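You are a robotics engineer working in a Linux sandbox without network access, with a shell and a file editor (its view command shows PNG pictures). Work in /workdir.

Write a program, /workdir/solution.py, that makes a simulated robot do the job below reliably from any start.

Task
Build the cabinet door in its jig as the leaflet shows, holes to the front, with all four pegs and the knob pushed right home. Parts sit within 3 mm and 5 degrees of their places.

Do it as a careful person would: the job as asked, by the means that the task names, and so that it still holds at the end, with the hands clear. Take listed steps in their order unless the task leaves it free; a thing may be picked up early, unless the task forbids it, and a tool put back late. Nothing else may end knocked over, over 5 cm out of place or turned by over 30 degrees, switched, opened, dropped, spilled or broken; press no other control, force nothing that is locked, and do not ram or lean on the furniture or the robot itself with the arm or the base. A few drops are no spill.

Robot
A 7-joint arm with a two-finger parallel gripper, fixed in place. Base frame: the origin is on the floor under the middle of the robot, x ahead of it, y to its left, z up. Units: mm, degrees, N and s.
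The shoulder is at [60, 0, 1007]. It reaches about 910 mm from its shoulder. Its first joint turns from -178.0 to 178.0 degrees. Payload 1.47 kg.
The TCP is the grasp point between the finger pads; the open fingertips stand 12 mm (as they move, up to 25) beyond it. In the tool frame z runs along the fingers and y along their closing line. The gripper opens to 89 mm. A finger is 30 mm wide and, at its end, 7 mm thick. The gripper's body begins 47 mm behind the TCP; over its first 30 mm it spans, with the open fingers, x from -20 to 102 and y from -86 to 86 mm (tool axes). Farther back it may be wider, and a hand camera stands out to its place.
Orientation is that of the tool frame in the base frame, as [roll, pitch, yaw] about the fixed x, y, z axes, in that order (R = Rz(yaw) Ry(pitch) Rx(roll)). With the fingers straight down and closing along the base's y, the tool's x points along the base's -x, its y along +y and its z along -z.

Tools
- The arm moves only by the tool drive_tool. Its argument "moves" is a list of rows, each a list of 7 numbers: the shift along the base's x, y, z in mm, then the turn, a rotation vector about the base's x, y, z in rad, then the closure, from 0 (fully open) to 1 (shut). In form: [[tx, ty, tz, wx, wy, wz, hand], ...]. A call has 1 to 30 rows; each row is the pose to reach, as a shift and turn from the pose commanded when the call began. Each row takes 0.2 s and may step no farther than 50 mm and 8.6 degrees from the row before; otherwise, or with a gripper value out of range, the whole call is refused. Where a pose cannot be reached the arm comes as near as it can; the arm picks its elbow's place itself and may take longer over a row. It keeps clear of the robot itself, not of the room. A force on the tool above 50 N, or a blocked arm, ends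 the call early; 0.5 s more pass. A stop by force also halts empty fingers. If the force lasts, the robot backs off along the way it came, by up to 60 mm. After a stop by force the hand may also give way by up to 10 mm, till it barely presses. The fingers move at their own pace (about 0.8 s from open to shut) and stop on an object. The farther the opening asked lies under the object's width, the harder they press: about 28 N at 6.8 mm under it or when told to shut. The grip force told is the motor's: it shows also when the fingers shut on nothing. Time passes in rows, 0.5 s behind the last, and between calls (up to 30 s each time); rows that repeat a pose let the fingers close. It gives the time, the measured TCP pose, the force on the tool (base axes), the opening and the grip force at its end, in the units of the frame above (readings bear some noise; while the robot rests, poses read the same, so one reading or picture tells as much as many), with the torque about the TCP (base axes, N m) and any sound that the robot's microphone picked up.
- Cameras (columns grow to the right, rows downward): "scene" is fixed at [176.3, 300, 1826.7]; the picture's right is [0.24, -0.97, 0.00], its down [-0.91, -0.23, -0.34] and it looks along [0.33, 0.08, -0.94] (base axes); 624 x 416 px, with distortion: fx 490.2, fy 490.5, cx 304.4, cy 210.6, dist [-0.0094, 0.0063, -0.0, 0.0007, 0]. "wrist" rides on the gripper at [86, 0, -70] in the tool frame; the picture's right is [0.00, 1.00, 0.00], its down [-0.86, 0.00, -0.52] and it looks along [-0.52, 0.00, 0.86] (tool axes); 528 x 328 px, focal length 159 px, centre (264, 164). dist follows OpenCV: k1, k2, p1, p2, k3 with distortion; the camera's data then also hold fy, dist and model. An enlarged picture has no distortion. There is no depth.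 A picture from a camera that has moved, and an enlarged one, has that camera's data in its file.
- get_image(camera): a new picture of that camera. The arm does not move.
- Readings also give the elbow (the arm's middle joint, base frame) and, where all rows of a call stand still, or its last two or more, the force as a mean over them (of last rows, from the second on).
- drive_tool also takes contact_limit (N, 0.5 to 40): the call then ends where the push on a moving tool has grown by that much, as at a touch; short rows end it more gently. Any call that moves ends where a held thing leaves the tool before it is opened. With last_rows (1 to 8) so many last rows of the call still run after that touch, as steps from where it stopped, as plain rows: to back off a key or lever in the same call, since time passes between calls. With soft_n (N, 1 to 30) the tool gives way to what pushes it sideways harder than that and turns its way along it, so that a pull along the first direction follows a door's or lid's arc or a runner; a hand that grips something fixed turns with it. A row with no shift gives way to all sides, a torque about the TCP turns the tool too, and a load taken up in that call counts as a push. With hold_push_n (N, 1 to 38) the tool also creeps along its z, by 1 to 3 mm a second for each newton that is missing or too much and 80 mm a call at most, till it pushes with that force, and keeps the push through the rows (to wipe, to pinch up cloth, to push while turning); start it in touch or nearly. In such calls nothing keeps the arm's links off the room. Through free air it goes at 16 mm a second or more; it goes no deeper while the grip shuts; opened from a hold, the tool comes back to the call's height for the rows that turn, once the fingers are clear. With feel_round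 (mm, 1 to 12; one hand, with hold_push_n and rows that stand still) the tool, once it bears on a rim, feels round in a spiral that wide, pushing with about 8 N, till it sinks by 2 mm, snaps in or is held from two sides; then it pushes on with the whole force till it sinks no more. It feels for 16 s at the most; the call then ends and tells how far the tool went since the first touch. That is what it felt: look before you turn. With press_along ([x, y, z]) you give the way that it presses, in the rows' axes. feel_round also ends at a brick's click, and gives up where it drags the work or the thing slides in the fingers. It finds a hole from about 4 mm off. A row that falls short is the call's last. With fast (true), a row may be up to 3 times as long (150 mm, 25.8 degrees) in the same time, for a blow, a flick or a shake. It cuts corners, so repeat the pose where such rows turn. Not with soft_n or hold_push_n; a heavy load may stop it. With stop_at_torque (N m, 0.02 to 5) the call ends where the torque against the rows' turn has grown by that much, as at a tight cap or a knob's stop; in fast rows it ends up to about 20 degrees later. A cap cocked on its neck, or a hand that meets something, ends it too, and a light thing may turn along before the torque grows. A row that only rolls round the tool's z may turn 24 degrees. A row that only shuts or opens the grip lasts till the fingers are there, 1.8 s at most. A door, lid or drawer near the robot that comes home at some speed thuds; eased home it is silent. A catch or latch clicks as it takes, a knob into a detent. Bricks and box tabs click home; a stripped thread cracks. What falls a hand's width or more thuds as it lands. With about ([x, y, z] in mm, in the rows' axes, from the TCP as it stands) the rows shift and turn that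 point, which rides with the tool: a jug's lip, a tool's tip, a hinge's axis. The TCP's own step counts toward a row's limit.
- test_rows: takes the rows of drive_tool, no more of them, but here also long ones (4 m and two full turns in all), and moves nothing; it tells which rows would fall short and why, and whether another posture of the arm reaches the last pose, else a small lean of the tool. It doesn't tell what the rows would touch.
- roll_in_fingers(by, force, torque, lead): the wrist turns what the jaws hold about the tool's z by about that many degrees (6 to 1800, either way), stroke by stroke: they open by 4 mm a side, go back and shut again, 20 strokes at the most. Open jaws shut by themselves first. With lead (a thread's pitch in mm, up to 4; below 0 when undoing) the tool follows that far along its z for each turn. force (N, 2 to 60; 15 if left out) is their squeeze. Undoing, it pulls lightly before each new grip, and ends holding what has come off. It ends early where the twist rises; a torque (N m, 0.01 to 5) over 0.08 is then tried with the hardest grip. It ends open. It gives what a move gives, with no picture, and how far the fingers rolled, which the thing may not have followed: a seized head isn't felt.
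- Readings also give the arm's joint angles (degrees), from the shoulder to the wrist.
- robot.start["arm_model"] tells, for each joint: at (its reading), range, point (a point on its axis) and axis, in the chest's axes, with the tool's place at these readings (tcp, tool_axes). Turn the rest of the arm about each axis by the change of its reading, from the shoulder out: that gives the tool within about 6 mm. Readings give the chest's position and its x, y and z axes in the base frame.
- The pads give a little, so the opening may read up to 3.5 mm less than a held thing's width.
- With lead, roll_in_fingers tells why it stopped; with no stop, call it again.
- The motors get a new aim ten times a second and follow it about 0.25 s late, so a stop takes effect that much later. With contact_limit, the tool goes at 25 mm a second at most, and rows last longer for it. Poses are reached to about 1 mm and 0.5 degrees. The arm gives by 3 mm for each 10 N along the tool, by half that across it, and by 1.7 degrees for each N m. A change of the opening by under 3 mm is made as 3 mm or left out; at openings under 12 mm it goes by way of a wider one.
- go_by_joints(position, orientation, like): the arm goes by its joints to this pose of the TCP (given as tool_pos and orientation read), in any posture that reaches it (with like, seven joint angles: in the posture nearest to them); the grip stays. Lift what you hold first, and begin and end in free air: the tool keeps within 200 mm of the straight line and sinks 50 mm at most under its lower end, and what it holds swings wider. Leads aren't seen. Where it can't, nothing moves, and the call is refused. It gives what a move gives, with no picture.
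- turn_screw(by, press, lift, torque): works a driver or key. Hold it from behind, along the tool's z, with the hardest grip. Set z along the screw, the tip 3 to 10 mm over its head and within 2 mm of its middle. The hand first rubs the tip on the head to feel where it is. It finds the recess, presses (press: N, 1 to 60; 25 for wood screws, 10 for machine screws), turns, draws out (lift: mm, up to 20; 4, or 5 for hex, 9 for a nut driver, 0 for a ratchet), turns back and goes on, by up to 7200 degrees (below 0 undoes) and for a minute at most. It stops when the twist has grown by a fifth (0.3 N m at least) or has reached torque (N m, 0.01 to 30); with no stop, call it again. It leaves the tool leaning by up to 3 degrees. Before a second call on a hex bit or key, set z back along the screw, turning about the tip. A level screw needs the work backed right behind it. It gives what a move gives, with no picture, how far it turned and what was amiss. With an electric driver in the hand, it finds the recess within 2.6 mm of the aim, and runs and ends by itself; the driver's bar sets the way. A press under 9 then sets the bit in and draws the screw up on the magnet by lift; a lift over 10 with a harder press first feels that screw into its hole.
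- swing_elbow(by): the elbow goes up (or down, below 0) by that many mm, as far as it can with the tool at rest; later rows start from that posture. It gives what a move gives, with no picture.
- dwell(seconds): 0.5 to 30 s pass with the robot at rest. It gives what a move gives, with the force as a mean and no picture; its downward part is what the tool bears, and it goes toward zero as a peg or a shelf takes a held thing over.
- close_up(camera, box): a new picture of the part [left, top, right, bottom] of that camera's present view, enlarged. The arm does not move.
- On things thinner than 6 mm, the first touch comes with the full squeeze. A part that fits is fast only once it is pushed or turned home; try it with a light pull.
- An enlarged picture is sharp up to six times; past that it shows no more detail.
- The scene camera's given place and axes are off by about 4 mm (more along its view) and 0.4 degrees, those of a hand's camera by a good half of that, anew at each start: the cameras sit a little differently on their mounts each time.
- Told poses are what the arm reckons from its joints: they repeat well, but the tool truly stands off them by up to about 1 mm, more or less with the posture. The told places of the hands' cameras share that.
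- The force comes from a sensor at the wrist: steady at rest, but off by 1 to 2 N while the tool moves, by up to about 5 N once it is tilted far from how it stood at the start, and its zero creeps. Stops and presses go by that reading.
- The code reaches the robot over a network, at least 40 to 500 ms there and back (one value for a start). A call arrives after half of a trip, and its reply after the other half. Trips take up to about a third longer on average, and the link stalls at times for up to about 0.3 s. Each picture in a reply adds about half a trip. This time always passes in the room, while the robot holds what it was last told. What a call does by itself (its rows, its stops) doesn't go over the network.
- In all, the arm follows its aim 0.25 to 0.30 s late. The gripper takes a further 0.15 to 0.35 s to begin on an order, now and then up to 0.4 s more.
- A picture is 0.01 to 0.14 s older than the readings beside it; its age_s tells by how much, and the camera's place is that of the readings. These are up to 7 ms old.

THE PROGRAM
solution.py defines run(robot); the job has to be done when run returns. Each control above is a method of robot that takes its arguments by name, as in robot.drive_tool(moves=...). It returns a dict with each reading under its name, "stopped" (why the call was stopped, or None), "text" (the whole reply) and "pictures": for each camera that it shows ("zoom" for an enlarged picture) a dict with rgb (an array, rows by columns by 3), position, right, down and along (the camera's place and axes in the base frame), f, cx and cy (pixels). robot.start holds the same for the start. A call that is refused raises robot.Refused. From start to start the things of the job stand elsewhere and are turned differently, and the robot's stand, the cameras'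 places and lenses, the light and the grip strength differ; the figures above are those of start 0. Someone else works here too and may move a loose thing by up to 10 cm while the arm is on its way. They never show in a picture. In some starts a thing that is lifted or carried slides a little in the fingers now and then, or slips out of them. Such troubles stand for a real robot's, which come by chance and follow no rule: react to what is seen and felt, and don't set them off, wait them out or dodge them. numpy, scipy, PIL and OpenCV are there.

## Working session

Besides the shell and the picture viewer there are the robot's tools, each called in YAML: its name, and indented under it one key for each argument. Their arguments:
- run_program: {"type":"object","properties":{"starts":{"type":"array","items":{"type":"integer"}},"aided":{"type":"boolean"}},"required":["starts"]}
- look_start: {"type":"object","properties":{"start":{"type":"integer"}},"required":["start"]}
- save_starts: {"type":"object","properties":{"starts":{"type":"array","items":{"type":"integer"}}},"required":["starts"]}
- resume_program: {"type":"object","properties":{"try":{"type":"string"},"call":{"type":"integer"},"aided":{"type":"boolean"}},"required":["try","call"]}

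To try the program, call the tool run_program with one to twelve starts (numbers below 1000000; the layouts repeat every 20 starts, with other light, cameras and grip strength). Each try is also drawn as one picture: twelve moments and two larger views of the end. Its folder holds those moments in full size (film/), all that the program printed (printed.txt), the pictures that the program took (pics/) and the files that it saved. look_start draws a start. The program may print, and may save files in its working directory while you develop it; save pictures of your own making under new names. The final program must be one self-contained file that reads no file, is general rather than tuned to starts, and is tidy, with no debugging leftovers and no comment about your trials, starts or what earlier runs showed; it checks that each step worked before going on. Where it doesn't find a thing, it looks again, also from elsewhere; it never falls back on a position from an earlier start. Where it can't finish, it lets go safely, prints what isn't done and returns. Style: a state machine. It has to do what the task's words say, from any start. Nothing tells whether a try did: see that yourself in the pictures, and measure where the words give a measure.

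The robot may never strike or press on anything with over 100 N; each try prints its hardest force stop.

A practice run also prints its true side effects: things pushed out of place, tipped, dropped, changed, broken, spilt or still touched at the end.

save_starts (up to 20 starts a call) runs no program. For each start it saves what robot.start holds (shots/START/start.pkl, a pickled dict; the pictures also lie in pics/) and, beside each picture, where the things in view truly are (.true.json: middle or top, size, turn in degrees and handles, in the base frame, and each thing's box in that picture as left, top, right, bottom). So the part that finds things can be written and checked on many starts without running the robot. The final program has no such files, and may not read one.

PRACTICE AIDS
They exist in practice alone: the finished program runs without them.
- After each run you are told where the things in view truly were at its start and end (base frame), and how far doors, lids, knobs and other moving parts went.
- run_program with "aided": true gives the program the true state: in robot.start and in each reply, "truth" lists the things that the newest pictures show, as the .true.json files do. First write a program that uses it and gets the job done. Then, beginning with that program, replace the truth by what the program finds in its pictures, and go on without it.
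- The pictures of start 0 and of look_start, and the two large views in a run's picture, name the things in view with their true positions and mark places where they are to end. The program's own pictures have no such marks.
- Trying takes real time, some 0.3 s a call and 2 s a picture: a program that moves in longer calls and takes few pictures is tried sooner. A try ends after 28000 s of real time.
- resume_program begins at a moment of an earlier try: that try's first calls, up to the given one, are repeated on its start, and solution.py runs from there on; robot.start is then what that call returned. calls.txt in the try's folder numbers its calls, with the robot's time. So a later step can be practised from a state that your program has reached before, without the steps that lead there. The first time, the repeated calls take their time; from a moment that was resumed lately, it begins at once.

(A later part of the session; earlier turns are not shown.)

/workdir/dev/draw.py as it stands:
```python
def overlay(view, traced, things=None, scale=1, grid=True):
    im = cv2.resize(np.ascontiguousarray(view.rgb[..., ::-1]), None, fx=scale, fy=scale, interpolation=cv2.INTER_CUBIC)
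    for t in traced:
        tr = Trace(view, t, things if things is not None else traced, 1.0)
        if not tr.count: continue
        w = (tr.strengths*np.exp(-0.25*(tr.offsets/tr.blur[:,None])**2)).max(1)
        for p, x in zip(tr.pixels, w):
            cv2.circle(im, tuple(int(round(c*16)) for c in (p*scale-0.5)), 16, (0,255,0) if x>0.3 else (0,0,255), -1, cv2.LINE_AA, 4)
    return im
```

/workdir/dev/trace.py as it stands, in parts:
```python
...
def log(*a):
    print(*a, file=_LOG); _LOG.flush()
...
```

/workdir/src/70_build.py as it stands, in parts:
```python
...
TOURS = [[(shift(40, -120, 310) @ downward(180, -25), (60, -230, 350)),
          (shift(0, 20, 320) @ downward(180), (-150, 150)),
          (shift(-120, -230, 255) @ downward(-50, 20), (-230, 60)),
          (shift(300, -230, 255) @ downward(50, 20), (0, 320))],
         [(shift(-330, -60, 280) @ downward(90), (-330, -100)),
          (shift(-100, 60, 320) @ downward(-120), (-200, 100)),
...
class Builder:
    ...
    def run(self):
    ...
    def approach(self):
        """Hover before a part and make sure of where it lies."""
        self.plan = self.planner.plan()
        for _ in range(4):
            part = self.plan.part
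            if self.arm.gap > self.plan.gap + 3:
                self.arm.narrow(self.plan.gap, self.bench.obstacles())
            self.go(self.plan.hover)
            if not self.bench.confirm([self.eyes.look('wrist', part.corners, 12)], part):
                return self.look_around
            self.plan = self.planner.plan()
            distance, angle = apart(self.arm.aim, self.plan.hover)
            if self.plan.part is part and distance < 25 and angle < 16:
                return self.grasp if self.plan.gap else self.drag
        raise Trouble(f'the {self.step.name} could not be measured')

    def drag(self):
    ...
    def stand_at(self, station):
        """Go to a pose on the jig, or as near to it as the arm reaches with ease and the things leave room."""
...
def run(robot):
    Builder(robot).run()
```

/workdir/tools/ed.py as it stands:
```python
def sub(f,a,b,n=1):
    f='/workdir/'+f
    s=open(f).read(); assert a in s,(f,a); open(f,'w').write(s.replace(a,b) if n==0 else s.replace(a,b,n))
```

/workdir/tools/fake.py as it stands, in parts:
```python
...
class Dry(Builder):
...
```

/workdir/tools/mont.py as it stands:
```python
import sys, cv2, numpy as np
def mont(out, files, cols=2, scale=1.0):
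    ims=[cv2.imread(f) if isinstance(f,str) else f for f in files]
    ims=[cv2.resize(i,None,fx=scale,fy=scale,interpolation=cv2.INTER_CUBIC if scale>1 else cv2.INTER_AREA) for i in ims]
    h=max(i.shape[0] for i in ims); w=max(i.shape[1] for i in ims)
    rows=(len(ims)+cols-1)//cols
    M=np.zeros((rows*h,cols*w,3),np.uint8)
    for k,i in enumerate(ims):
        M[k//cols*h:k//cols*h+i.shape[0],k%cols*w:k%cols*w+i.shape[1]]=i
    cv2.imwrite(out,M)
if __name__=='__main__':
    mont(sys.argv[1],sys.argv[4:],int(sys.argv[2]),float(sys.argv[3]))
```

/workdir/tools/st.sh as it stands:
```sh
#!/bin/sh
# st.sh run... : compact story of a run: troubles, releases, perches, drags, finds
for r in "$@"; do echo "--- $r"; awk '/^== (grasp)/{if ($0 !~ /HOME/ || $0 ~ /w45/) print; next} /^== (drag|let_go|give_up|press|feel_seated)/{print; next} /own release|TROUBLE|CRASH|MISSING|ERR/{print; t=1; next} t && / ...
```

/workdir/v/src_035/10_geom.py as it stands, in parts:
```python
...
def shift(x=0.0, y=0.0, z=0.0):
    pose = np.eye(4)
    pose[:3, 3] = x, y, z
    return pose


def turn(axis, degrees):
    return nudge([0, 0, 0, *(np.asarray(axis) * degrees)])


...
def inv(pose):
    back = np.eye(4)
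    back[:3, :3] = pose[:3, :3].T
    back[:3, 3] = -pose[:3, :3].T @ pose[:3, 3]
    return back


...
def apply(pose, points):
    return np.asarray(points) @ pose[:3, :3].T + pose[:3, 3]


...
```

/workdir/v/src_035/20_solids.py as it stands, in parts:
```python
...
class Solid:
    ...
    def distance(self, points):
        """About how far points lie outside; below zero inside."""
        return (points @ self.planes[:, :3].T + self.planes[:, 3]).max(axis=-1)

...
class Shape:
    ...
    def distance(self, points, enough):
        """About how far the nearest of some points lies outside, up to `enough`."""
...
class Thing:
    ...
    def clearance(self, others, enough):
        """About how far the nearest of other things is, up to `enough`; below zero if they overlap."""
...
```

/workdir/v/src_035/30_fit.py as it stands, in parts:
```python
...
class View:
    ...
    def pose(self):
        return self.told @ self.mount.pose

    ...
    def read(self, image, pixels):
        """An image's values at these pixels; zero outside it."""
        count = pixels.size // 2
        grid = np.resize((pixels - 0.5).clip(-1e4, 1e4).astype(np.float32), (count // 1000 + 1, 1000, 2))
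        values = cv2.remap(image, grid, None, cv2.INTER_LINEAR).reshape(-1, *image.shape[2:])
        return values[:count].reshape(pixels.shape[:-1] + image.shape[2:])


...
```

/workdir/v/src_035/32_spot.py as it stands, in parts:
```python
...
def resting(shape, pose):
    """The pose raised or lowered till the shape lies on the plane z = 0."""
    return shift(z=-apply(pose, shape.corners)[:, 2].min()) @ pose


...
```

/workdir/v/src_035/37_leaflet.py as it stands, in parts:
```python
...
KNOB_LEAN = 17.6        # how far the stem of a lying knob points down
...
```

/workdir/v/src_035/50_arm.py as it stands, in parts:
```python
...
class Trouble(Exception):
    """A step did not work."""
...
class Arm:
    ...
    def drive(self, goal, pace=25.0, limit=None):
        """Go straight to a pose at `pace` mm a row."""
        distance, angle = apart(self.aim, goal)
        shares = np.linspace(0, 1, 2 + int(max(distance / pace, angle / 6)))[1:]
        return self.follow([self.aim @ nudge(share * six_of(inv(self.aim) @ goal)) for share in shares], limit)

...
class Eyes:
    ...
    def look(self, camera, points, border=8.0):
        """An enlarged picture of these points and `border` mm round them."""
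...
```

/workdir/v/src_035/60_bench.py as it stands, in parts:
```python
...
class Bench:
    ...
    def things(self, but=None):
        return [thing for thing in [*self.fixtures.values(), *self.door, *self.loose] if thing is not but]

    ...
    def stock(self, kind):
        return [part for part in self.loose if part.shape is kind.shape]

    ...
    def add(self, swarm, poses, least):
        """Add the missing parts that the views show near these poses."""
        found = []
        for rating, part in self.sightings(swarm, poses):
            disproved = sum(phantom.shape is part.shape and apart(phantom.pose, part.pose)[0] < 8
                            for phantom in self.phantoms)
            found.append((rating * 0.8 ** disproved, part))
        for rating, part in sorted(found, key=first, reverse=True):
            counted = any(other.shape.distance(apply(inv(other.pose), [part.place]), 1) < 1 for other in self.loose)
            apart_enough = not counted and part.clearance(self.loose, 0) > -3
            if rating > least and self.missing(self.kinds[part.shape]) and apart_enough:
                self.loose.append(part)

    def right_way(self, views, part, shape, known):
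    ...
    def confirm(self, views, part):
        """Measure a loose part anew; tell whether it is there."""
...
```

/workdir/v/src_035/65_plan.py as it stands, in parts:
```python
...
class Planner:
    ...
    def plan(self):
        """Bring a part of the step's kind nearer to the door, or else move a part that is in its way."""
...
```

run_program:
  starts: [306,307,308,309,311,312,313,314,315]
  aided: true

```text
start 306: the program ran to its end; ended at 764 s after 468 calls; force stops 0; side effects: none; picture: runs/038_start306/film.png
truly, at the start (base frame, mm): hinge stile middle [328.0, 322.0, 762.0], turned -43.0 degrees; knob stile middle [258.0, 271.0, 762.0], turned -58.0 degrees; end rail middle [106.0, 453.0, 829.0], turned -45.0 degrees; middle rail middle [163.0, 509.0, 829.0], turned -45.0 degrees; end rail middle [219.0, 566.0, 829.0], turned 135.0 degrees; door panel middle [530.0, 163.0, 808.0], turned -45.0 degrees; door panel middle [580.0, 212.0, 808.0], turned -45.0 degrees; square peg middle [428.0, 136.0, 766.0], turned -53.0 degrees; square peg middle [452.0, 104.0, 766.0], turned -44.0 degrees; square peg middle [488.0, 75.0, 766.0], turned -44.0 degrees; square peg middle [506.0, 53.0, 766.0], turned -45.0 degrees; wooden knob middle [538.0, -22.0, 751.0], turned -176.0 degrees
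truly, at the end (base frame, mm): hinge stile middle [378.0, 378.0, 802.0], turned -45.0 degrees; knob stile middle [378.0, 378.0, 957.0], turned -45.0 degrees; end rail middle [288.0, 468.0, 880.0], turned -45.0 degrees; middle rail middle [378.0, 378.0, 880.0], turned -45.0 degrees; end rail middle [469.0, 287.0, 880.0], turned 135.0 degrees; door panel middle [333.0, 423.0, 879.0], turned -45.0 degrees; door panel middle [423.0, 333.0, 879.0], turned -45.0 degrees; square peg middle [461.0, 280.0, 950.0], turned -45.0 degrees; square peg middle [281.0, 460.0, 810.0], turned 136.0 degrees; square peg middle [280.0, 460.0, 950.0], turned 135.0 degrees; square peg middle [461.0, 280.0, 810.0], turned -45.0 degrees; wooden knob middle [415.0, 315.0, 961.0], turned 135.0 degrees
The door is built.

start 307: the program ran to its end; ended at 775 s after 416 calls; force stops 0; side effects: none; picture: runs/038_start307/film.png
truly, at the start (base frame, mm): hinge stile middle [414.0, 295.0, 762.0], turned -43.0 degrees; knob stile middle [356.0, 277.0, 762.0], turned -42.0 degrees; end rail middle [177.0, 453.0, 829.0], turned -45.0 degrees; middle rail middle [233.0, 509.0, 829.0], turned -45.0 degrees; end rail middle [290.0, 566.0, 829.0], turned 135.0 degrees; door panel middle [601.0, 163.0, 808.0], turned -45.0 degrees; door panel middle [650.0, 212.0, 808.0], turned -45.0 degrees; square peg middle [501.0, 129.0, 766.0], turned -41.0 degrees; square peg middle [521.0, 108.0, 766.0], turned -41.0 degrees; square peg middle [548.0, 81.0, 766.0], turned -45.0 degrees; square peg middle [576.0, 53.0, 766.0], turned -45.0 degrees; wooden knob middle [680.0, -44.0, 751.0], turned 29.0 degrees
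truly, at the end (base frame, mm): hinge stile middle [448.0, 378.0, 802.0], turned -45.0 degrees; knob stile middle [448.0, 379.0, 957.0], turned -45.0 degrees; end rail middle [358.0, 469.0, 880.0], turned -45.0 degrees; middle rail middle [448.0, 379.0, 880.0], turned -45.0 degrees; end rail middle [539.0, 288.0, 880.0], turned 135.0 degrees; door panel middle [402.0, 424.0, 879.0], turned -45.0 degrees; door panel middle [493.0, 334.0, 879.0], turned -45.0 degrees; square peg middle [531.0, 281.0, 950.0], turned -45.0 degrees; square peg middle [351.0, 461.0, 950.0], turned -45.0 degrees; square peg middle [531.0, 281.0, 810.0], turned -45.0 degrees; square peg middle [350.0, 461.0, 810.0], turned 135.0 degrees; wooden knob middle [485.0, 316.0, 961.0], turned 135.0 degrees
The door is built.

start 308: the program ran to its end; ended at 744 s after 463 calls; force stops 0; side effects: none; picture: runs/038_start308/film.png
truly, at the start (base frame, mm): hinge stile middle [380.0, 312.0, 762.0], turned -53.0 degrees; knob stile middle [320.0, 278.0, 762.0], turned -42.0 degrees; end rail middle [177.0, 453.0, 829.0], turned -45.0 degrees; middle rail middle [233.0, 509.0, 829.0], turned -45.0 degrees; end rail middle [290.0, 566.0, 829.0], turned 135.0 degrees; door panel middle [601.0, 163.0, 808.0], turned -45.0 degrees; door panel middle [650.0, 212.0, 808.0], turned -45.0 degrees; square peg middle [489.0, 145.0, 766.0], turned -46.0 degrees; square peg middle [508.0, 124.0, 766.0], turned -49.0 degrees; square peg middle [541.0, 91.0, 766.0], turned -41.0 degrees; square peg middle [576.0, 53.0, 766.0], turned -45.0 degrees; wooden knob middle [614.0, 16.0, 772.0], turned -45.0 degrees
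truly, at the end (base frame, mm): hinge stile middle [448.0, 378.0, 802.0], turned -45.0 degrees; knob stile middle [449.0, 378.0, 957.0], turned -45.0 degrees; end rail middle [358.0, 469.0, 880.0], turned -45.0 degrees; middle rail middle [449.0, 379.0, 880.0], turned -45.0 degrees; end rail middle [539.0, 288.0, 880.0], turned 135.0 degrees; door panel middle [403.0, 424.0, 879.0], turned -45.0 degrees; door panel middle [493.0, 333.0, 879.0], turned -45.0 degrees; square peg middle [532.0, 281.0, 950.0], turned -45.0 degrees; square peg middle [351.0, 461.0, 950.0], turned -45.0 degrees; square peg middle [350.0, 461.0, 810.0], turned 135.0 degrees; square peg middle [531.0, 280.0, 810.0], turned -45.0 degrees; wooden knob middle [486.0, 316.0, 961.0], turned -45.0 degrees
carry: the part has left the fingers
The door is built.

start 309: the program ran to its end; ended at 761 s after 418 calls; force stops 0; side effects: none; picture: runs/038_start309/film.png
truly, at the start (base frame, mm): hinge stile middle [388.0, 302.0, 762.0], turned -46.0 degrees; knob stile middle [394.0, 234.0, 762.0], turned -45.0 degrees; end rail middle [212.0, 417.0, 829.0], turned -45.0 degrees; middle rail middle [269.0, 474.0, 829.0], turned -45.0 degrees; end rail middle [325.0, 530.0, 829.0], turned 135.0 degrees; door panel middle [636.0, 127.0, 808.0], turned -45.0 degrees; door panel middle [686.0, 177.0, 808.0], turned -45.0 degrees; square peg middle [525.0, 110.0, 766.0], turned -67.0 degrees; square peg middle [559.0, 65.0, 766.0], turned -48.0 degrees; square peg middle [591.0, 39.0, 766.0], turned -41.0 degrees; square peg middle [612.0, 18.0, 766.0], turned -45.0 degrees; wooden knob middle [688.0, -80.0, 751.0], turned 138.0 degrees
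truly, at the end (base frame, mm): hinge stile middle [484.0, 343.0, 802.0], turned -45.0 degrees; knob stile middle [484.0, 343.0, 957.0], turned -45.0 degrees; end rail middle [394.0, 433.0, 880.0], turned -45.0 degrees; middle rail middle [484.0, 343.0, 880.0], turned -45.0 degrees; end rail middle [574.0, 253.0, 880.0], turned 135.0 degrees; door panel middle [440.0, 387.0, 879.0], turned -45.0 degrees; door panel middle [529.0, 298.0, 879.0], turned -45.0 degrees; square peg middle [567.0, 245.0, 810.0], turned -45.0 degrees; square peg middle [386.0, 426.0, 810.0], turned -45.0 degrees; square peg middle [567.0, 246.0, 950.0], turned -45.0 degrees; square peg middle [386.0, 426.0, 950.0], turned -45.0 degrees; wooden knob middle [521.0, 281.0, 961.0], turned 135.0 degrees
The door is built.

start 311: the program ran to its end; ended at 782 s after 423 calls; force stops 0; side effects: none; picture: runs/038_start311/film.png
truly, at the start (base frame, mm): hinge stile middle [375.0, 238.0, 762.0], turned -45.0 degrees; knob stile middle [305.0, 213.0, 762.0], turned -43.0 degrees; end rail middle [177.0, 382.0, 829.0], turned -45.0 degrees; middle rail middle [233.0, 438.0, 829.0], turned -45.0 degrees; end rail middle [290.0, 495.0, 829.0], turned 135.0 degrees; door panel middle [601.0, 92.0, 808.0], turned -45.0 degrees; door panel middle [651.0, 142.0, 808.0], turned -45.0 degrees; square peg middle [491.0, 67.0, 766.0], turned -45.0 degrees; square peg middle [518.0, 43.0, 766.0], turned -54.0 degrees; square peg middle [556.0, 4.0, 766.0], turned -55.0 degrees; square peg middle [576.0, -18.0, 766.0], turned -45.0 degrees; wooden knob middle [664.0, -106.0, 751.0], turned 59.0 degrees
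truly, at the end (base frame, mm): hinge stile middle [448.0, 308.0, 802.0], turned -45.0 degrees; knob stile middle [448.0, 308.0, 957.0], turned -45.0 degrees; end rail middle [358.0, 398.0, 880.0], turned -45.0 degrees; middle rail middle [449.0, 307.0, 880.0], turned -45.0 degrees; end rail middle [539.0, 217.0, 880.0], turned 135.0 degrees; door panel middle [404.0, 352.0, 879.0], turned -45.0 degrees; door panel middle [494.0, 262.0, 879.0], turned -45.0 degrees; square peg middle [351.0, 390.0, 950.0], turned -44.0 degrees; square peg middle [351.0, 390.0, 810.0], turned 135.0 degrees; square peg middle [532.0, 210.0, 950.0], turned -45.0 degrees; square peg middle [531.0, 210.0, 810.0], turned -45.0 degrees; wooden knob middle [485.0, 245.0, 961.0], turned -45.0 degrees
The door is built.

start 312: the program ran to its end; ended at 778 s after 417 calls; force stops 0; side effects: none; picture: runs/038_start312/film.png
truly, at the start (base frame, mm): hinge stile middle [531.0, 331.0, 762.0], turned -41.0 degrees; knob stile middle [463.0, 247.0, 762.0], turned -48.0 degrees; end rail middle [318.0, 453.0, 829.0], turned -45.0 degrees; middle rail middle [375.0, 509.0, 829.0], turned -45.0 degrees; end rail middle [431.0, 566.0, 829.0], turned 135.0 degrees; door panel middle [742.0, 163.0, 808.0], turned -45.0 degrees; door panel middle [792.0, 212.0, 808.0], turned -45.0 degrees; square peg middle [630.0, 138.0, 766.0], turned -48.0 degrees; square peg middle [661.0, 110.0, 766.0], turned -45.0 degrees; square peg middle [692.0, 77.0, 766.0], turned -51.0 degrees; square peg middle [720.0, 53.0, 766.0], turned -44.0 degrees; wooden knob middle [818.0, -41.0, 751.0], turned 37.0 degrees
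truly, at the end (base frame, mm): hinge stile middle [590.0, 378.0, 802.0], turned -45.0 degrees; knob stile middle [590.0, 378.0, 957.0], turned -45.0 degrees; end rail middle [500.0, 468.0, 880.0], turned -45.0 degrees; middle rail middle [590.0, 378.0, 880.0], turned -45.0 degrees; end rail middle [681.0, 288.0, 880.0], turned 135.0 degrees; door panel middle [545.0, 423.0, 879.0], turned -45.0 degrees; door panel middle [635.0, 333.0, 879.0], turned -45.0 degrees; square peg middle [493.0, 461.0, 810.0], turned -45.0 degrees; square peg middle [673.0, 280.0, 810.0], turned -45.0 degrees; square peg middle [492.0, 461.0, 950.0], turned -45.0 degrees; square peg middle [673.0, 281.0, 950.0], turned -45.0 degrees; wooden knob middle [627.0, 316.0, 961.0], turned 147.0 degrees
The door is built.

start 313: the program ran to its end; ended at 737 s after 479 calls; force stops 0; side effects: none; picture: runs/038_start313/film.png
truly, at the start (base frame, mm): hinge stile middle [343.0, 344.0, 762.0], turned -43.0 degrees; knob stile middle [278.0, 289.0, 762.0], turned -50.0 degrees; end rail middle [141.0, 488.0, 829.0], turned -45.0 degrees; middle rail middle [198.0, 545.0, 829.0], turned -45.0 degrees; end rail middle [254.0, 601.0, 829.0], turned 135.0 degrees; door panel middle [566.0, 198.0, 808.0], turned -45.0 degrees; door panel middle [615.0, 248.0, 808.0], turned -45.0 degrees; square peg middle [451.0, 176.0, 766.0], turned -50.0 degrees; square peg middle [484.0, 145.0, 766.0], turned -45.0 degrees; square peg middle [507.0, 122.0, 766.0], turned -53.0 degrees; square peg middle [532.0, 103.0, 766.0], turned -47.0 degrees; wooden knob middle [612.0, -2.0, 751.0], turned -12.0 degrees
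truly, at the end (base frame, mm): hinge stile middle [413.0, 413.0, 802.0], turned -45.0 degrees; knob stile middle [413.0, 414.0, 957.0], turned -45.0 degrees; end rail middle [323.0, 503.0, 880.0], turned -45.0 degrees; middle rail middle [413.0, 414.0, 880.0], turned -45.0 degrees; end rail middle [504.0, 323.0, 880.0], turned 135.0 degrees; door panel middle [368.0, 458.0, 879.0], turned -45.0 degrees; door panel middle [459.0, 368.0, 879.0], turned -45.0 degrees; square peg middle [315.0, 496.0, 810.0], turned -44.0 degrees; square peg middle [315.0, 496.0, 950.0], turned 135.0 degrees; square peg middle [496.0, 316.0, 950.0], turned -45.0 degrees; square peg middle [496.0, 316.0, 810.0], turned -45.0 degrees; wooden knob middle [450.0, 351.0, 961.0], turned -45.0 degrees
carry: the part has left the fingers
The door is built.

start 314: the program ran to its end; ended at 731 s after 435 calls; force stops 0; side effects: none; picture: runs/038_start314/film.png
truly, at the start (base frame, mm): hinge stile middle [522.0, 332.0, 762.0], turned -40.0 degrees; knob stile middle [491.0, 266.0, 762.0], turned -42.0 degrees; end rail middle [318.0, 453.0, 829.0], turned -45.0 degrees; middle rail middle [375.0, 509.0, 829.0], turned -45.0 degrees; end rail middle [431.0, 566.0, 829.0], turned 135.0 degrees; door panel middle [742.0, 163.0, 808.0], turned -45.0 degrees; door panel middle [792.0, 212.0, 808.0], turned -45.0 degrees; square peg middle [633.0, 138.0, 766.0], turned -45.0 degrees; square peg middle [649.0, 116.0, 766.0], turned -45.0 degrees; square peg middle [689.0, 81.0, 766.0], turned -45.0 degrees; square peg middle [708.0, 61.0, 766.0], turned -45.0 degrees; wooden knob middle [788.0, -9.0, 751.0], turned 180.0 degrees
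truly, at the end (base frame, mm): hinge stile middle [590.0, 378.0, 802.0], turned -45.0 degrees; knob stile middle [590.0, 379.0, 957.0], turned -45.0 degrees; end rail middle [500.0, 469.0, 880.0], turned -45.0 degrees; middle rail middle [590.0, 379.0, 880.0], turned -45.0 degrees; end rail middle [680.0, 288.0, 880.0], turned 135.0 degrees; door panel middle [545.0, 423.0, 879.0], turned -45.0 degrees; door panel middle [634.0, 334.0, 879.0], turned -45.0 degrees; square peg middle [672.0, 281.0, 810.0], turned -45.0 degrees; square peg middle [492.0, 461.0, 810.0], turned -45.0 degrees; square peg middle [492.0, 461.0, 950.0], turned -44.0 degrees; square peg middle [673.0, 281.0, 950.0], turned -45.0 degrees; wooden knob middle [626.0, 317.0, 961.0], turned 135.0 degrees
The door is built.

start 315: the program ran to its end; ended at 1552 s after 686 calls; force stops 0; side effects: none; picture: runs/038_start315/film.png
truly, at the start (base frame, mm): hinge stile middle [394.0, 250.0, 762.0], turned -49.0 degrees; knob stile middle [322.0, 188.0, 762.0], turned -43.0 degrees; end rail middle [177.0, 382.0, 829.0], turned -45.0 degrees; middle rail middle [233.0, 438.0, 829.0], turned -45.0 degrees; end rail middle [290.0, 495.0, 829.0], turned 135.0 degrees; door panel middle [601.0, 92.0, 808.0], turned -45.0 degrees; door panel middle [651.0, 142.0, 808.0], turned -45.0 degrees; square peg middle [487.0, 76.0, 766.0], turned -53.0 degrees; square peg middle [511.0, 45.0, 766.0], turned -40.0 degrees; square peg middle [542.0, 16.0, 766.0], turned -40.0 degrees; square peg middle [576.0, -18.0, 766.0], turned -45.0 degrees; wooden knob middle [614.0, -55.0, 772.0], turned -45.0 degrees
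truly, at the end (base frame, mm): hinge stile middle [449.0, 308.0, 802.0], turned -45.0 degrees; knob stile middle [449.0, 308.0, 957.0], turned -45.0 degrees; end rail middle [358.0, 398.0, 880.0], turned -44.0 degrees; middle rail middle [449.0, 308.0, 880.0], turned -45.0 degrees; end rail middle [539.0, 219.0, 880.0], turned 135.0 degrees; door panel middle [404.0, 353.0, 879.0], turned -45.0 degrees; door panel middle [494.0, 263.0, 879.0], turned -45.0 degrees; square peg middle [383.0, 220.0, 744.0], turned 27.0 degrees; square peg middle [532.0, 211.0, 810.0], turned -45.0 degrees; square peg middle [434.0, 230.0, 744.0], turned -122.0 degrees; square peg middle [350.0, 390.0, 810.0], turned 135.0 degrees; wooden knob middle [614.0, -55.0, 772.0], turned -45.0 degrees
carry: the part has left the fingers
carry: the part has left the fingers
carry: the part has left the fingers
approach: the upper left peg could not be measured
approach: the upper left peg could not be measured
approach: the upper left peg could not be measured
approach: the upper left peg could not be measured
approach: the upper left peg could not be measured
approach: the upper left peg could not be measured
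approach: the upper left peg could not be measured
approach: the upper left peg could not be measured
Not done: upper left peg, upper right peg, knob
```

```bash
cd /workdir; W=130 sh tools/st.sh 038_start315 | head -22; n=$(grep -n "could not be measured" runs/038_start315/log.txt | head -1 | cut -d: -f1); sed -n "$((n-24)),$((n))p" runs/038_start315/log.txt | sed "s/ r0 / /; s/drive //; s/  */ /g; s/\[ /[/g; s/ \]/]/g" | grep -E "confirm|==" | cut -c1-150
```

```text
--- 038_start315
!! TROUBLE the part has left the fingers
 TRUE door panel [153.1 -39.9 58.] y-39 t58
 found PANEL 0.49 [153. -40. 58. 90. 53. 141.] err [0.2 0.4 -0.3]
== grasp right panel cpu 61 grip w6 c47 gap 42 [-0.61 0.01 -0.79] perch
!! TROUBLE the part has left the fingers
 TRUE square peg [44.9 -66. 4.] y-77 t90
 found PEG 0.53 [45. -66. 4. 0. -1. -167.] err [-0. 0.3 -0.2]
!! TROUBLE the part has left the fingers
 found KNOB 0.37 [374. -140. 33. -91. -1. 1.] err [-0.1 0.2 0.8]
 found PEG 0.46 [16. -110. 4. -1. -1. -70.] err [0.3 -0.4 0.1]
!! TROUBLE the upper left peg could not be measured
== let_go upper left peg cpu 115 
 found PEG 0.53 [45. -66. 4. -2. -0. 13.] err [-0. 0.1 -0.1]
!! TROUBLE the upper left peg could not be measured
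== let_go upper left peg cpu 140 
 found PEG 0.38 [15. -109. 4. 1. -1. -71.] err [-0.4 -0.1 -0.2]
!! TROUBLE the upper left peg could not be measured
== let_go upper left peg cpu 168 
 found KNOB 0.37 [373. -140. 33. -91. 1. -0.] err [-0.3 0.5 1.]
 found PEG 0.53 [45. -66. 4. -1. 0. 13.] err [-0. 0.2 -0.1]
!! TROUBLE the upper left peg could not be measured
== approach upper left peg cpu 94 
 M047 confirm True 88/ 87 PEG at [44.9 -66.3 4.2] d [0. -0.6 0.4] [0.4 0.7 -0.3] err [0. -0.3 0.2]
 M048 confirm True 77/ 76 PEG at [15.3 -109.2 4.1] d [-0.8 0.3 -0.] [1.7 -0.1 -0.2] err [-0.5 -0.2 0.1]
 M049 confirm True 88/ 82 PEG at [44.8 -66.1 4.2] d [-0. 0.2 -0.] [-0.2 0.1 0.] err [-0. -0.1 0.2]
 M050 confirm True 82/ 81 PEG at [15.4 -109.2 4.] d [0. 0. -0.1] [-0. -0.1 -0.] err [-0.4 -0.1 -0.]
```

```bash
cd /workdir; python3 - <<'E'
exec(open('tools/ed.py').read())
sub('src/60_bench.py',"""        self.loose.append(part)
        rating, seen = max(found, key=first)""","""        self.loose.insert(0, part)
        rating, seen = max(found, key=first)""")
sub('src/70_build.py','''        """Hover before a part and make sure of where it lies."""
        self.plan = self.planner.plan()
        for _ in range(4):
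''','''        """Hover before a part and make sure of where it lies, which may change the plan."""
        self.plan, measured = self.planner.plan(), []
        while True:
''')
sub('src/70_build.py','''            if not self.bench.confirm([self.eyes.look('wrist', part.corners, 12)], part):
                return self.look_around
            self.plan = self.planner.plan()
''','''            if measured.count(part) == 2:
                break
            if not self.bench.confirm([self.eyes.look('wrist', part.corners, 12)], part):
                return self.look_around
            measured.append(part)
            self.plan = self.planner.plan()
''')
sub('src/70_build.py','''                return self.grasp if self.plan.gap else self.drag
        raise Trouble(f'the {self.step.name} could not be measured')
''','''                break
        return self.grasp if self.plan.gap else self.drag
''')
E
cat dev/fault.py; cat tools/fakeall.sh; wc -l tools/fake*.py
```

```text
# ======================= dev: own releases on the way, to test the recovery =======================
_F = {'rng': None, 'rows': None, 'todo': None}
def _frng(arm):
    if _F['rng'] is None:
        _F['rng'] = np.random.default_rng(int(np.asarray(arm.robot.start['pictures']['scene']['rgb']).sum()) % 100000 + FAULT_SEED)
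    return _F['rng']
FAULT_SEED = 0
def FAULT_STEPS(rng):
    return {int(rng.choice([0, 6])), int(rng.choice([1, 2, 3])), int(rng.choice([4, 5])), int(rng.choice([7, 8, 9, 10, 11, 11]))}
_carry = Builder.carry
@functools.wraps(_carry)
def carry(self):
    arm = self.arm; rng = _frng(arm)
    if _F['todo'] is None: _F['todo'] = FAULT_STEPS(rng)
    k = self.steps.index(self.step)
    if k in _F['todo']:
        _F['todo'].remove(k)
        rows = []
        real = (arm.aim, arm.joints, arm.pose)
        def follow(poses, limit=None):
            rows.extend(poses); arm.aim = poses[-1]; return True
        def nocall(*a, **k): raise StopIteration
        arm.follow, arm.call = follow, nocall
        try: self.go(self.plan.berth.porch @ inv(arm.in_hand))
        except StopIteration: pass
        finally: del arm.follow, arm.call
        arm.aim = real[0]
        n = int(rng.integers(1, len(rows) + 1))
        arm.follow(rows[:n])
        log('** own release of', self.step.name, 'at', apply(inv(_J()), arm.held.place).round(), n, len(rows))
        arm.held = None
        arm.set_gap(arm.gap + 8); arm.set_gap(0)
        raise Slip('own release')
    return _carry(self)
Builder.carry = carry
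cd /workdir; (timeout 550 python3 -u tools/fake.py $1 > /tmp/o1 2>&1 & timeout 550 python3 -u tools/fake.py $2 > /tmp/o2 2>&1; wait); cat /tmp/o1 /tmp/o2 | uniq | sed -E 's/[A-Z]{3} c0 g16 0\/-?[0-9]+>0\/-?[0-9]+ s[0-5],[0-5] \| //g; s/PEG c[0-9]+ g1[06] 25\/-?[0-9]+v>25\/90v s[0-9],[0-9] \| //g' | cut -c1-420
64 tools/fake.py
```

```bash
cd /workdir; cat tools/fake.py; cat tools/fallen.py; cat tools/data.py | head -30
```

```text
# kinematic dry run of planner + travel on the 20 layouts (dev only)
exec(open('/workdir/tools/data.py').read())
NAMES={id(v):k for k,v in list(globals().items()) if isinstance(v,Shape)}
def layout(s):
    T=json.load(open(glob.glob(f'/workdir/shots/{s}/pics/*scene*.true.json')[0]))
    T=T if isinstance(T,list) else T.get('things',T)
    m=[t for t in T if t['name']=='middle rail'][0]; R=turn(Z,m['yaw'])
    J=shift(*(np.array(m['centre'])-apply(R,[-245,-60,89])))@R
    S={'hinge stile':HINGE_STILE,'knob stile':KNOB_STILE,'end rail':END_RAIL,'middle rail':MIDDLE_RAIL,'door panel':PANEL,'square peg':PEG,'wooden knob':KNOB}
    parts=[]
    for t in T:
        if t['name'] in S:
            p=shift(*t['centre'])@turn(Z,t['yaw'])
            if t['name']=='square peg' and abs((inv(J)@p)[1,1])<0.7: p=p@turn(Z,90)
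            if t['name']=='wooden knob':
                if s in (6,14,17): p=shift(*t['centre'])@R@turn(Z,{6:108,14:161,17:-13}[s])
                p=p@(turn(X,-90) if t['tilt']==0 else turn(X,90) if t['tilt']==180 else turn(X,-KNOB_LEAN))
                if t['tilt']: p=shift(z=740)@resting(KNOB,p)
            parts.append(Thing(S[t['name']],p))
    return J,parts
class Fake:
    class Refused(Exception): pass
    def __init__(self,s):
        self.start=pickle.load(open(f'/workdir/shots/{s}/start.pkl','rb')); self.k=Kinematics(self.start); self.k.low-=6; self.k.high+=6; self.k.NEAREST=130
        self.j=np.array(self.start['joint angles']); self.p=self.k.forward(self.j)[0]; self.g=88.7; self.b=None; self.n=0; self.low=0
    def reply(self,text=''):
        return {'tool_pos':self.p[:3,3],'orientation':Rotation.from_matrix(self.p[:3,:3]).as_euler('xyz',degrees=True),'joint angles':self.j,'ft_force':[0,0,0],'finger_gap':self.g,'stopped':None,'text':text}
    def drive_tool(self,moves,**k):
        p0=self.p.copy(); self.n+=len(moves); assert len(moves)<=30
        for m in np.array(moves):
            p=p0.copy(); p[:3,3]+=m[:3]; p[:3,:3]=Rotation.from_rotvec(m[3:6]).as_matrix()@p[:3,:3]
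            d,a=apart(p,self.p); assert d<49 and a<8.5,(d,a)
            j=self.k.solve(p,self.j,relax=False)
            if j is None or abs(j[2])>100:
                o=self.k.postures(p); j=min(o,key=lambda e:abs(e[1]-self.j)[6])[1] if o else j
            if j is None: print('OOR',self.j); return self.reply('out of reach')
            self.p,self.j=p,j
            if self.b.arm.held: self.low=min(self.low,(inv(self.b.bench.jig.pose)@p@self.b.arm.in_hand)[1,3])
        self.g=max(88.8*(1-m[6]),self.b.plan.grip.width if self.b.plan else 0)
        return self.reply()
    def swing_elbow(self,by):
        j=self.k.solve(self.p,self.j); self.j=self.j if j is None else j; return self.reply()
    def go_by_joints(self,position,orientation,like):
        self.n+=1
        self.p=shift(*position); self.p[:3,:3]=Rotation.from_euler('xyz',orientation,degrees=True).as_matrix(); self.j=np.array(like); return self.reply()
class Dry(Builder):
    def __init__(self,s,steps=None):
        r=Fake(s); r.b=self; self.r=r
        Builder.__init__(self,r); J,parts=layout(s)
        self.bench=b=Bench(Thing(JIG,J),self.steps); b.loose=parts
        b.fixtures.update({RAIL_RACK:Thing(RAIL_RACK,J@shift(-245,-60)),PANEL_RACK:Thing(PANEL_RACK,J@shift(260,-10)),TRAY:Thing(TRAY,J@shift(290,-140))})
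        self.eyes.look=lambda *a:None; b.confirm=lambda *a:True; self.out=[]
    def sight(self,*a): return 1
    def recover(self): print('RECOVER at',self.step.name,apply(inv(self.bench.jig.pose),self.arm.pose[:3,3]))
    def inspect(self): pass
    def grasp(self):
        p=self.plan; J=self.bench.jig.pose; t=inv(J)@p.pick; e=p.berth.seat@p.grip.pose
        d=lambda t:'%d/%d%s'%(np.degrees(np.arccos(np.clip(-t[2,2],-1,1)))+.5,heading(t[:3,2]) if t[2,2]>-.99 else heading(t[:3,0]),'^' if t[2,0]>.1 else 'v' if t[2,0]<-.1 else '')
        self.out.append('%s c%.0f g%d %s>%s%s s%.0f,%.0f'%(NAMES[id(p.part.shape)][:3],p.grip.cost,p.gap-p.grip.width,d(t),d(e),('' if p.berth.final else ' PERCH')+' TIP'*p.tipped+(' SKEW%d@%s'%(p.grip.skew,p.grip.pose[[0,2],3].round()))*bool(p.grip.skew)+' LOW'*(p.berth.mouth==118),self.planner.strain(p.hover),self.planner.strain(p.berth.porch@p.grip.pose)))
        return Builder.grasp(self)
if __name__=='__main__':
    for s in map(int,sys.argv[1:]):
        t=time.time(); b=Dry(s); b.find_jig=b.choose; b.run()
        print(s,'%.0fs'%(time.time()-t),'rows',b.r.n,'y%.0f'%b.r.low,' | '.join(b.out))
# dry runs of the planner with a fallen panel
import sys
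args=sys.argv[1:]; __name__='x'
exec(open('/workdir/tools/fake.py').read())
CASES=[(0,[150,-119,17,72,-88,-70],(-33,-168,-4)),(1,[-60,-38,57,0,-175,42],(11,-171,-1)),(1,[-106,-59,42,108,22,102],(11,-171,-1)),
(2,[-40,-98,29,-1,-152,-96],(-19,-148,-1)),(3,[114,-105,30,2,-151,-94],(-9,-151,0)),(3,[40,-85,23,50,-81,-49],(-9,-151,0)),
(5,[-76,-69,37,125,0,0],(5,-161,2)),(7,[194,-65,32,101,-39,-60],(6,-138,3)),(10,[9,-86,23,88,-52,-85],(-15,-163,-2)),
(12,[235,76,23,29,119,93],(3,-183,-3)),(12,[28,-56,48,127,-1,127],(3,-183,-3)),(18,[-60,-101,25,73,0,-5],(28,-180,-5)),
(7,six_of(shift(65,-85,27)@turn(X,60)@turn(Y,90)),(6,-138,3)),(3,six_of(shift(-64,-108,32)@turn(X,63)),(-9,-147,0)),(10,[36,-98,3,90,0,0],(-15,-173,-2)),
(3,[-148,-37,72,2,-151,33],(-11,-151,0)),(2,[-80,-73,36,-56,2,-2],(-19,-147,-1)),(7,[151,-75,26,89,-55,-89],(6,-137,3)),(7,[155,-35,59,-11,-109,35],(6,-137,3)),(1,[-70,-40,62,-9,0,0],(11,-171,-1)),(2,[-66,-39,56,152,0,0],(-19,-147,-1))]
def setup(k,s=None):
    s0,six,(x,y,yaw)=CASES[k]; s=s0 if s is None else s
    b=Dry(s); J=b.bench.jig.pose; bench=b.bench
    for st in b.steps[:5]:
        part=bench.stock(st.kind)[0]; bench.loose.remove(part); part.pose=J@st.seat; st.part=part; st.done=True
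    st=b.steps[5]; part=bench.stock(st.kind)[0]; part.pose=J@nudge(np.array(six,float))
    bench.stock(b.steps[6].kind)[0].pose=J@shift(x,y,22.5)@turn(Z,yaw)
    b.stand_at(TOURS[0][0][0]); return b,st,part,J,s
def one(k,s=None):
    b,st,part,J,s=setup(k,s); t=time.time()
    def choose():
        if st.part or len(b.out)>6: return None
        return Builder.choose(b)
    def drag():
        p=b.plan; b.out.append('DRAG %s tool %s'%(((p.berth.pose()-p.start)[:3,3]@J[:3,:3]).round(),(inv(J)@p.pick)[:3,2].round(1))); b.arm.drive(p.hover); p.part.pose=p.berth.pose(); return choose
    b.choose=b.find_jig=choose; b.drag=drag; b.run()
    print(k,s,'%.0fs'%(time.time()-t),'OK' if st.part else 'FAIL','y%.0f'%b.r.low,' | '.join(b.out),flush=True)
for a in args: one(*map(int,a.split(',')))
import pickle, glob, sys, time
sys.path.insert(0,'/workdir/tools')
from mont import mont
for f in sorted(glob.glob('/workdir/src/*.py'))+['/workdir/dev/draw.py']:
    exec(compile(open(f).read(),f,'exec'))
np.set_printoptions(precision=2,suppress=True,linewidth=160)
def load(s,run='006'):
    return pickle.load(open(f'/workdir/runs/{run}_start{s}/log.pkl','rb'))
STARTS=[1,6,7,8,10,12,14,17]
import json
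def pics(run):
    out=[]
    for f in sorted(glob.glob(f'/workdir/runs/{run}/pics/*_zoom.json')):
        j=json.load(open(f)); j['rgb']=cv2.imread(f[:-4]+'png')[...,::-1]; out.append(j)
    return out
def record(run):
    out=[]
    for name in sorted(glob.glob(f'/workdir/runs/{run}/rec*.pkl')):
        f=open(name,'rb')
        try:
            while True: out.append(pickle.load(f))
        except EOFError: pass
    return out
class EndOfRecord(BaseException): pass
class Replay:
    class Refused(Exception): pass
    def __init__(self,run):
        r=record(run); self.start=r[0]; self.calls=r[1:]; self.k=0
    def __getattr__(self,name):
        def f(**a):
```

```bash
cd /workdir; cat > tools/landings.py <<'E'
# where dropped parts were found (jig frame), from all logs
import glob,re
D={}
N={'hinge stile':'HINGE_STILE','knob stile':'KNOB_STILE','rail':'RAIL','panel':'PANEL','peg':'PEG','knob':'KNOB'}
for f in sorted(glob.glob('runs/0*/log.txt')):
    if f<'runs/021': continue
    st='';want=None
    for l in open(f):
        if l.startswith('== '): st=' '.join(l.split('cpu')[0].split()[2:])
        if 'TROUBLE the part has left' in l or 'TROUBLE own release' in l or '** own release of' in l: want=N.get(st) or N[st.split()[-1]]
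        m=re.match(r'  found (\w+) [\d.]+ \[([^\]]*)\] err',l)
        if m and want and (m.group(1)==want or want=='RAIL' and 'RAIL' in m.group(1)):
            D.setdefault(want,[]).append(tuple(int(float(x)) for x in m.group(2).split()[:3])); want=None
        if l.startswith('== grasp'): want=None
for k,v in D.items(): print(k,str(v).replace(' ',''))
E
python3 tools/landings.py
```

```text
HINGE_STILE [(-10,-55,22),(2,-106,10),(-15,-90,11),(1,-66,22),(2,-79,23)]
KNOB_STILE [(7,-73,9),(-6,-98,9),(-13,-170,9),(9,-80,23),(8,-133,22),(5,-112,22),(-9,-198,10),(2,-53,22),(-3,-104,22)]
RAIL [(-125,-66,49),(-156,-62,37),(-246,20,89),(-247,21,89),(65,-114,10),(6,-125,10),(19,-64,10)]
PEG [(-31,-146,4),(77,-127,4),(90,-131,4),(114,-138,4),(15,-112,4),(-144,-113,4),(-143,-113,4),(155,-112,4),(45,-66,4),(16,-110,4)]
KNOB [(472,-148,21),(104,-168,11),(47,-68,11),(217,-112,13),(210,-95,20)]
PANEL [(-90,-110,31),(150,-119,17),(-60,-38,57),(-106,-59,42),(-40,-98,29),(-49,-97,36),(114,-105,30),(40,-85,26),(-76,-69,37),(-67,-97,32),(194,-65,32),(9,-86,23),(36,-98,3),(235,76,23),(363,-144,27),(-70,-40,62),(-66,-39,56),(-148,-37,72),(241,-53,74),(155,-35,59),(300,-42,74),(53,-106,3),(-66,-39,56),(-67,-106,32),(-66,-37,57),(38,-93,24),(26,-88,26),(156,-35,58),(134,-121,33),(260,28,70),(140,-35,57),(153,-40,58)]
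```

```bash
cd /workdir; cat > tools/monte.py <<'E'
# dry runs with a part fallen at a random level pose: monte.py KIND SEED.. (KIND: h r k p n)
import sys, io
args=sys.argv[1:]; __name__='x'
exec(open('/workdir/tools/fake.py').read())
def setup(kind,seed):
    rng=np.random.default_rng([ord(kind),seed]); s=int(rng.integers(20))
    b=Dry(s); J=b.bench.jig.pose; bench=b.bench
    k={'h':0,'r':int(rng.integers(1,4)),'k':6,'p':int(rng.integers(7,11)),'n':11,'l':int(rng.integers(4,6))}[kind]
    if kind in 'pl': k={'p':10,'l':5}[kind]
    for st in b.steps[:k]:
        part=bench.stock(st.kind)[0]; bench.loose.remove(part); part.pose=J@st.seat; st.part=part; st.done=True
    st=b.steps[k]; part=bench.stock(st.kind)[0]
    while True:
        u=rng.uniform
        if kind in 'hk': x,y,att=u(-25,25),u(-125 if kind=='h' else -200,-50),turn(Z,rng.normal()*6)@turn(X,90*rng.integers(4))
        if kind=='r': x,y,att=u(-330,140),u(-190,-50),turn(Z,u(0,360))@[turn(X,90),turn(X,90),turn(X,90),turn(Y,90),turn(Y,-90)][rng.integers(5)]
        if kind=='l': x,y,att=u(-100,200),u(-140,-50),turn(Z,u(0,360))@turn(X,90)
        if kind=='p': x,y,att=u(-200,350),u(-205,-15),turn(Z,u(0,360))
        if kind=='n': x,y,att=u(-150,490),u(-205,-15),turn(Z,u(0,360))@(turn(X,-KNOB_LEAN) if u()<.8 else turn(X,90))
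        ok=False
        for z in (0,8,22,26,40) if kind in 'pn' else (0,):
            part.pose=J@shift(x,y,z)@resting(part.shape,att)
            if part.clearance(bench.things(but=part),1)>-0.05: ok=z==0 or min(t.shape.distance(apply(inv(t.pose)@J,[[x,y,z-1]]),1) for t in bench.fixtures.values())<0; break
        if ok: break
    b.stand_at(TOURS[0][0][0]); return b,st,part,J,s
def one(kind,seed):
    b,st,part,J,s=setup(kind,seed); t=time.time(); P=inv(J)@part.pose
    def choose():
        if part in b.bench.door or len(b.out)>7: return None
        return Builder.choose(b)
    def drag():
        p=b.plan; b.out.append('DRAG %s'%((p.berth.pose()-p.start)[:3,3]@J[:3,:2]).round()); b.arm.drive(p.hover); p.part.pose=p.berth.pose(); return choose
    b.choose=b.find_jig=choose; b.drag=drag
    with contextlib.redirect_stdout(io.StringIO()) as o: b.run()
    good=part in b.bench.door
    print(kind,seed,'L%d'%s,'%.0fs'%(time.time()-t),'OK' if good else 'FAIL',st.name,P[:3,3].round(),'x',P[:3,0].round(1),'y',P[:3,1].round(1),'low%.0f'%b.r.low,'|'.join(o[:3]+' P'*('PERCH' in o) if o[:4]!='DRAG' else o for o in b.out),o.getvalue().split('\n')[0],flush=True)
if args:
    for a in args[1:]: one(args[0],int(a))
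E
cat > tools/monte.sh <<'E'
# monte.sh OUT "KINDS" FIRST LAST
cd /workdir; export OMP_NUM_THREADS=1; : > $1
for k in $2; do for i in $(seq $3 $4); do echo $k $i; done; done | xargs -P2 -L1 timeout 900 python3 tools/monte.py >> $1 2>&1
E
timeout 570 sh tools/monte.sh /tmp/mp "p" 0 79; grep -c OK /tmp/mp; grep -v " OK " /tmp/mp | sed 's/  */ /g; s/\. / /g; s/\[ /[/g' | cut -c1-200
```

```text
73
p 8 L19 20s FAIL upper right peg [-182 -33 4.] x [-0.9 -0.3 0 ] y [0.3 -0.9 0 ] low-58 DRAG [0 -25.]|PEG P OOR [12.6 3.81 52.19 131.84 -5.86 27.92 -176.14]
p 46 L6 3s FAIL upper right peg [17 -19 44.] x [-0.4 -0.9 0 ] y [0.9 -0.4 0 ] low0 approach: there is no way to grip the upper right peg
p 51 L16 3s FAIL upper right peg [141 -25 44.] x [0.5 0.9 0 ] y [-0.9 0.5 0 ] low0 approach: there is no way to grip the upper right peg
p 54 L9 5s FAIL upper right peg [-92 -75 4.] x [-0.1 1 0 ] y [-1 -0.1 0 ] low0 OOR [52.6 1.72 -3.83 125.54 -1 53.21 -172.94]
p 67 L10 6s FAIL upper right peg [-23 -60 4.] x [0.9 0.5 0 ] y [-0.5 0.9 0 ] low-140 PEG P approach: there is no free way
p 71 L12 1s FAIL upper right peg [332 -16 4.] x [-0.9 0.5 0 ] y [-0.5 -0.9 0 ] low0 approach: there is no way to grip the upper right peg
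p 74 L1 2s FAIL upper right peg [18 -56 4.] x [0.7 0.7 0 ] y [-0.7 0.7 0 ] low0 approach: there is no way to grip the upper right peg
```

```bash
cd /workdir; cat > tools/mshow.sh <<'E'
for k in h r k p n l; do n=$(grep -c "^$k " $1); [ $n -gt 0 ] && echo "$k: $(grep "^$k " $1 | grep -c ' OK ')/$n"; done
grep -v " OK " $1 | sed 's/  */ /g; s/\. / /g; s/\[ /[/g; s/\.\]/]/g; s/ \]/]/g; s/FAIL //; s/approach: there is //; s/ the [a-z ]*$//' | cut -c1-${2:-170}
E
(sh tools/monte.sh /tmp/mo "n r k h" 0 39; echo done) > /tmp/mo.done 2>&1 &
sleep 575; wc -l /tmp/mo
```

```text
93 /tmp/mo
```

```bash
cd /workdir; for i in $(seq 57); do grep -q done /tmp/mo.done && break; sleep 10; done; wc -l /tmp/mo; sh tools/mshow.sh /tmp/mo
```

```text
128 /tmp/mo
h: 7/8
r: 35/40
k: 24/40
n: 39/40
n 8 L10 10s knob [265 -136 42] x [0.4 0.9 0] y [-0 0 1] low-136 KNO P no free way
r 0 L3 1s right rail [118 -75 22] x [0 0 -1] y [-0.5 0.9 0] low-76 END OOR [-4.38 65.29 28.3 34.03 21.14 112.93 63.69]
r 5 L5 8s middle rail [-321 -104 22] x [0 -0 -1] y [1 0.3 0] low-104 MID P OOR [100.36 86.33 -6.57 32.69 -51.5 133.18 131.32]
r 12 L10 7s right rail [74 -65 22] x [-0 0 1] y [-0.1 -1 0] low-140 END P OOR [65.32 76.57 -22.01 33.45 -25.18 128.88 -47.79]
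r 15 L0 1s right rail [126 -94 22] x [0 -0 -1] y [0.3 0.9 0] low-93 END OOR [12.32 62.34 32.38 31.09 6.6 100.09 76.8]
r 19 L8 8s middle rail [104 -100 22] x [0 0 -1] y [-0.5 0.9 0] low-155 MID P OOR [106.1 86.33 -51.39 30.19 -5.68 118.11 -61.1]
k 1 L17 12s knob stile [2 -109 22] x [1 -0.1 0] y [-0.1 -1 0] low0 no way to grip
k 2 L10 28s knob stile [-10 -77 22] x [1 -0 0] y [-0 -1 0] low0 DRAG [-11 -11] no way to grip
k 5 L14 26s knob stile [-6 -88 22] x [1 -0.2 0] y [-0.2 -1 0] low0 DRAG [-0 -25] no way to grip
k 7 L7 293s knob stile [17 -177 22] x [1 -0 0] y [-0 -1 0] low0 DRAG [-15 0] no way to grip
k 12 L8 13s knob stile [-23 -167 22] x [1 -0 0] y [-0 -1 0] low0 no way to grip
k 13 L1 20s knob stile [-24 -64 22] x [1 0.1 0] y [0.1 -1 0] low0 DRAG [-0 -40] no way to grip
k 11 L3 299s knob stile [10 -175 22] x [1 0.1 0] y [0.1 -1 0] low0 DRAG [-11 11] no way to grip
k 15 L4 12s knob stile [-14 -193 22] x [1 -0.1 0] y [-0.1 -1 0] low0 no way to grip
k 17 L0 147s knob stile [-2 -141 22] x [1 -0.2 0] y [-0.2 -1 0] low0 no way to grip
k 14 L16 195s knob stile [7 -197 22] x [1 0.1 0] y [0.1 -1 0] low0 no way to grip
k 22 L17 12s knob stile [-4 -118 22] x [1 -0.2 0] y [-0.2 -1 0] low0 no way to grip
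k 24 L1 29s knob stile [-8 -82 22] x [1 0.1 0] y [0.1 -1 0] low0 DRAG [-0 -15] no way to grip
k 30 L2 21s knob stile [-11 -73 22] x [1 0.1 0] y [0.1 -1 0] low0 DRAG [-0 -40] no way to grip
k 32 L4 10s knob stile [-12 -123 22] x [1 0 0] y [0 -1 0] low0 no way to grip
k 31 L7 26s knob stile [3 -107 22] x [1 -0.2 0] y [-0.2 -1 0] low0 DRAG [-11 -11] no way to grip
k 35 L10 11s knob stile [-13 -150 22] x [1 -0.1 0] y [-0.1 -1 0] low0 no way to grip
h 7 L15 99s hinge stile [-23 -108 22] x [1 0.1 0] y [0.1 -1 0] low0 no way to grip
```

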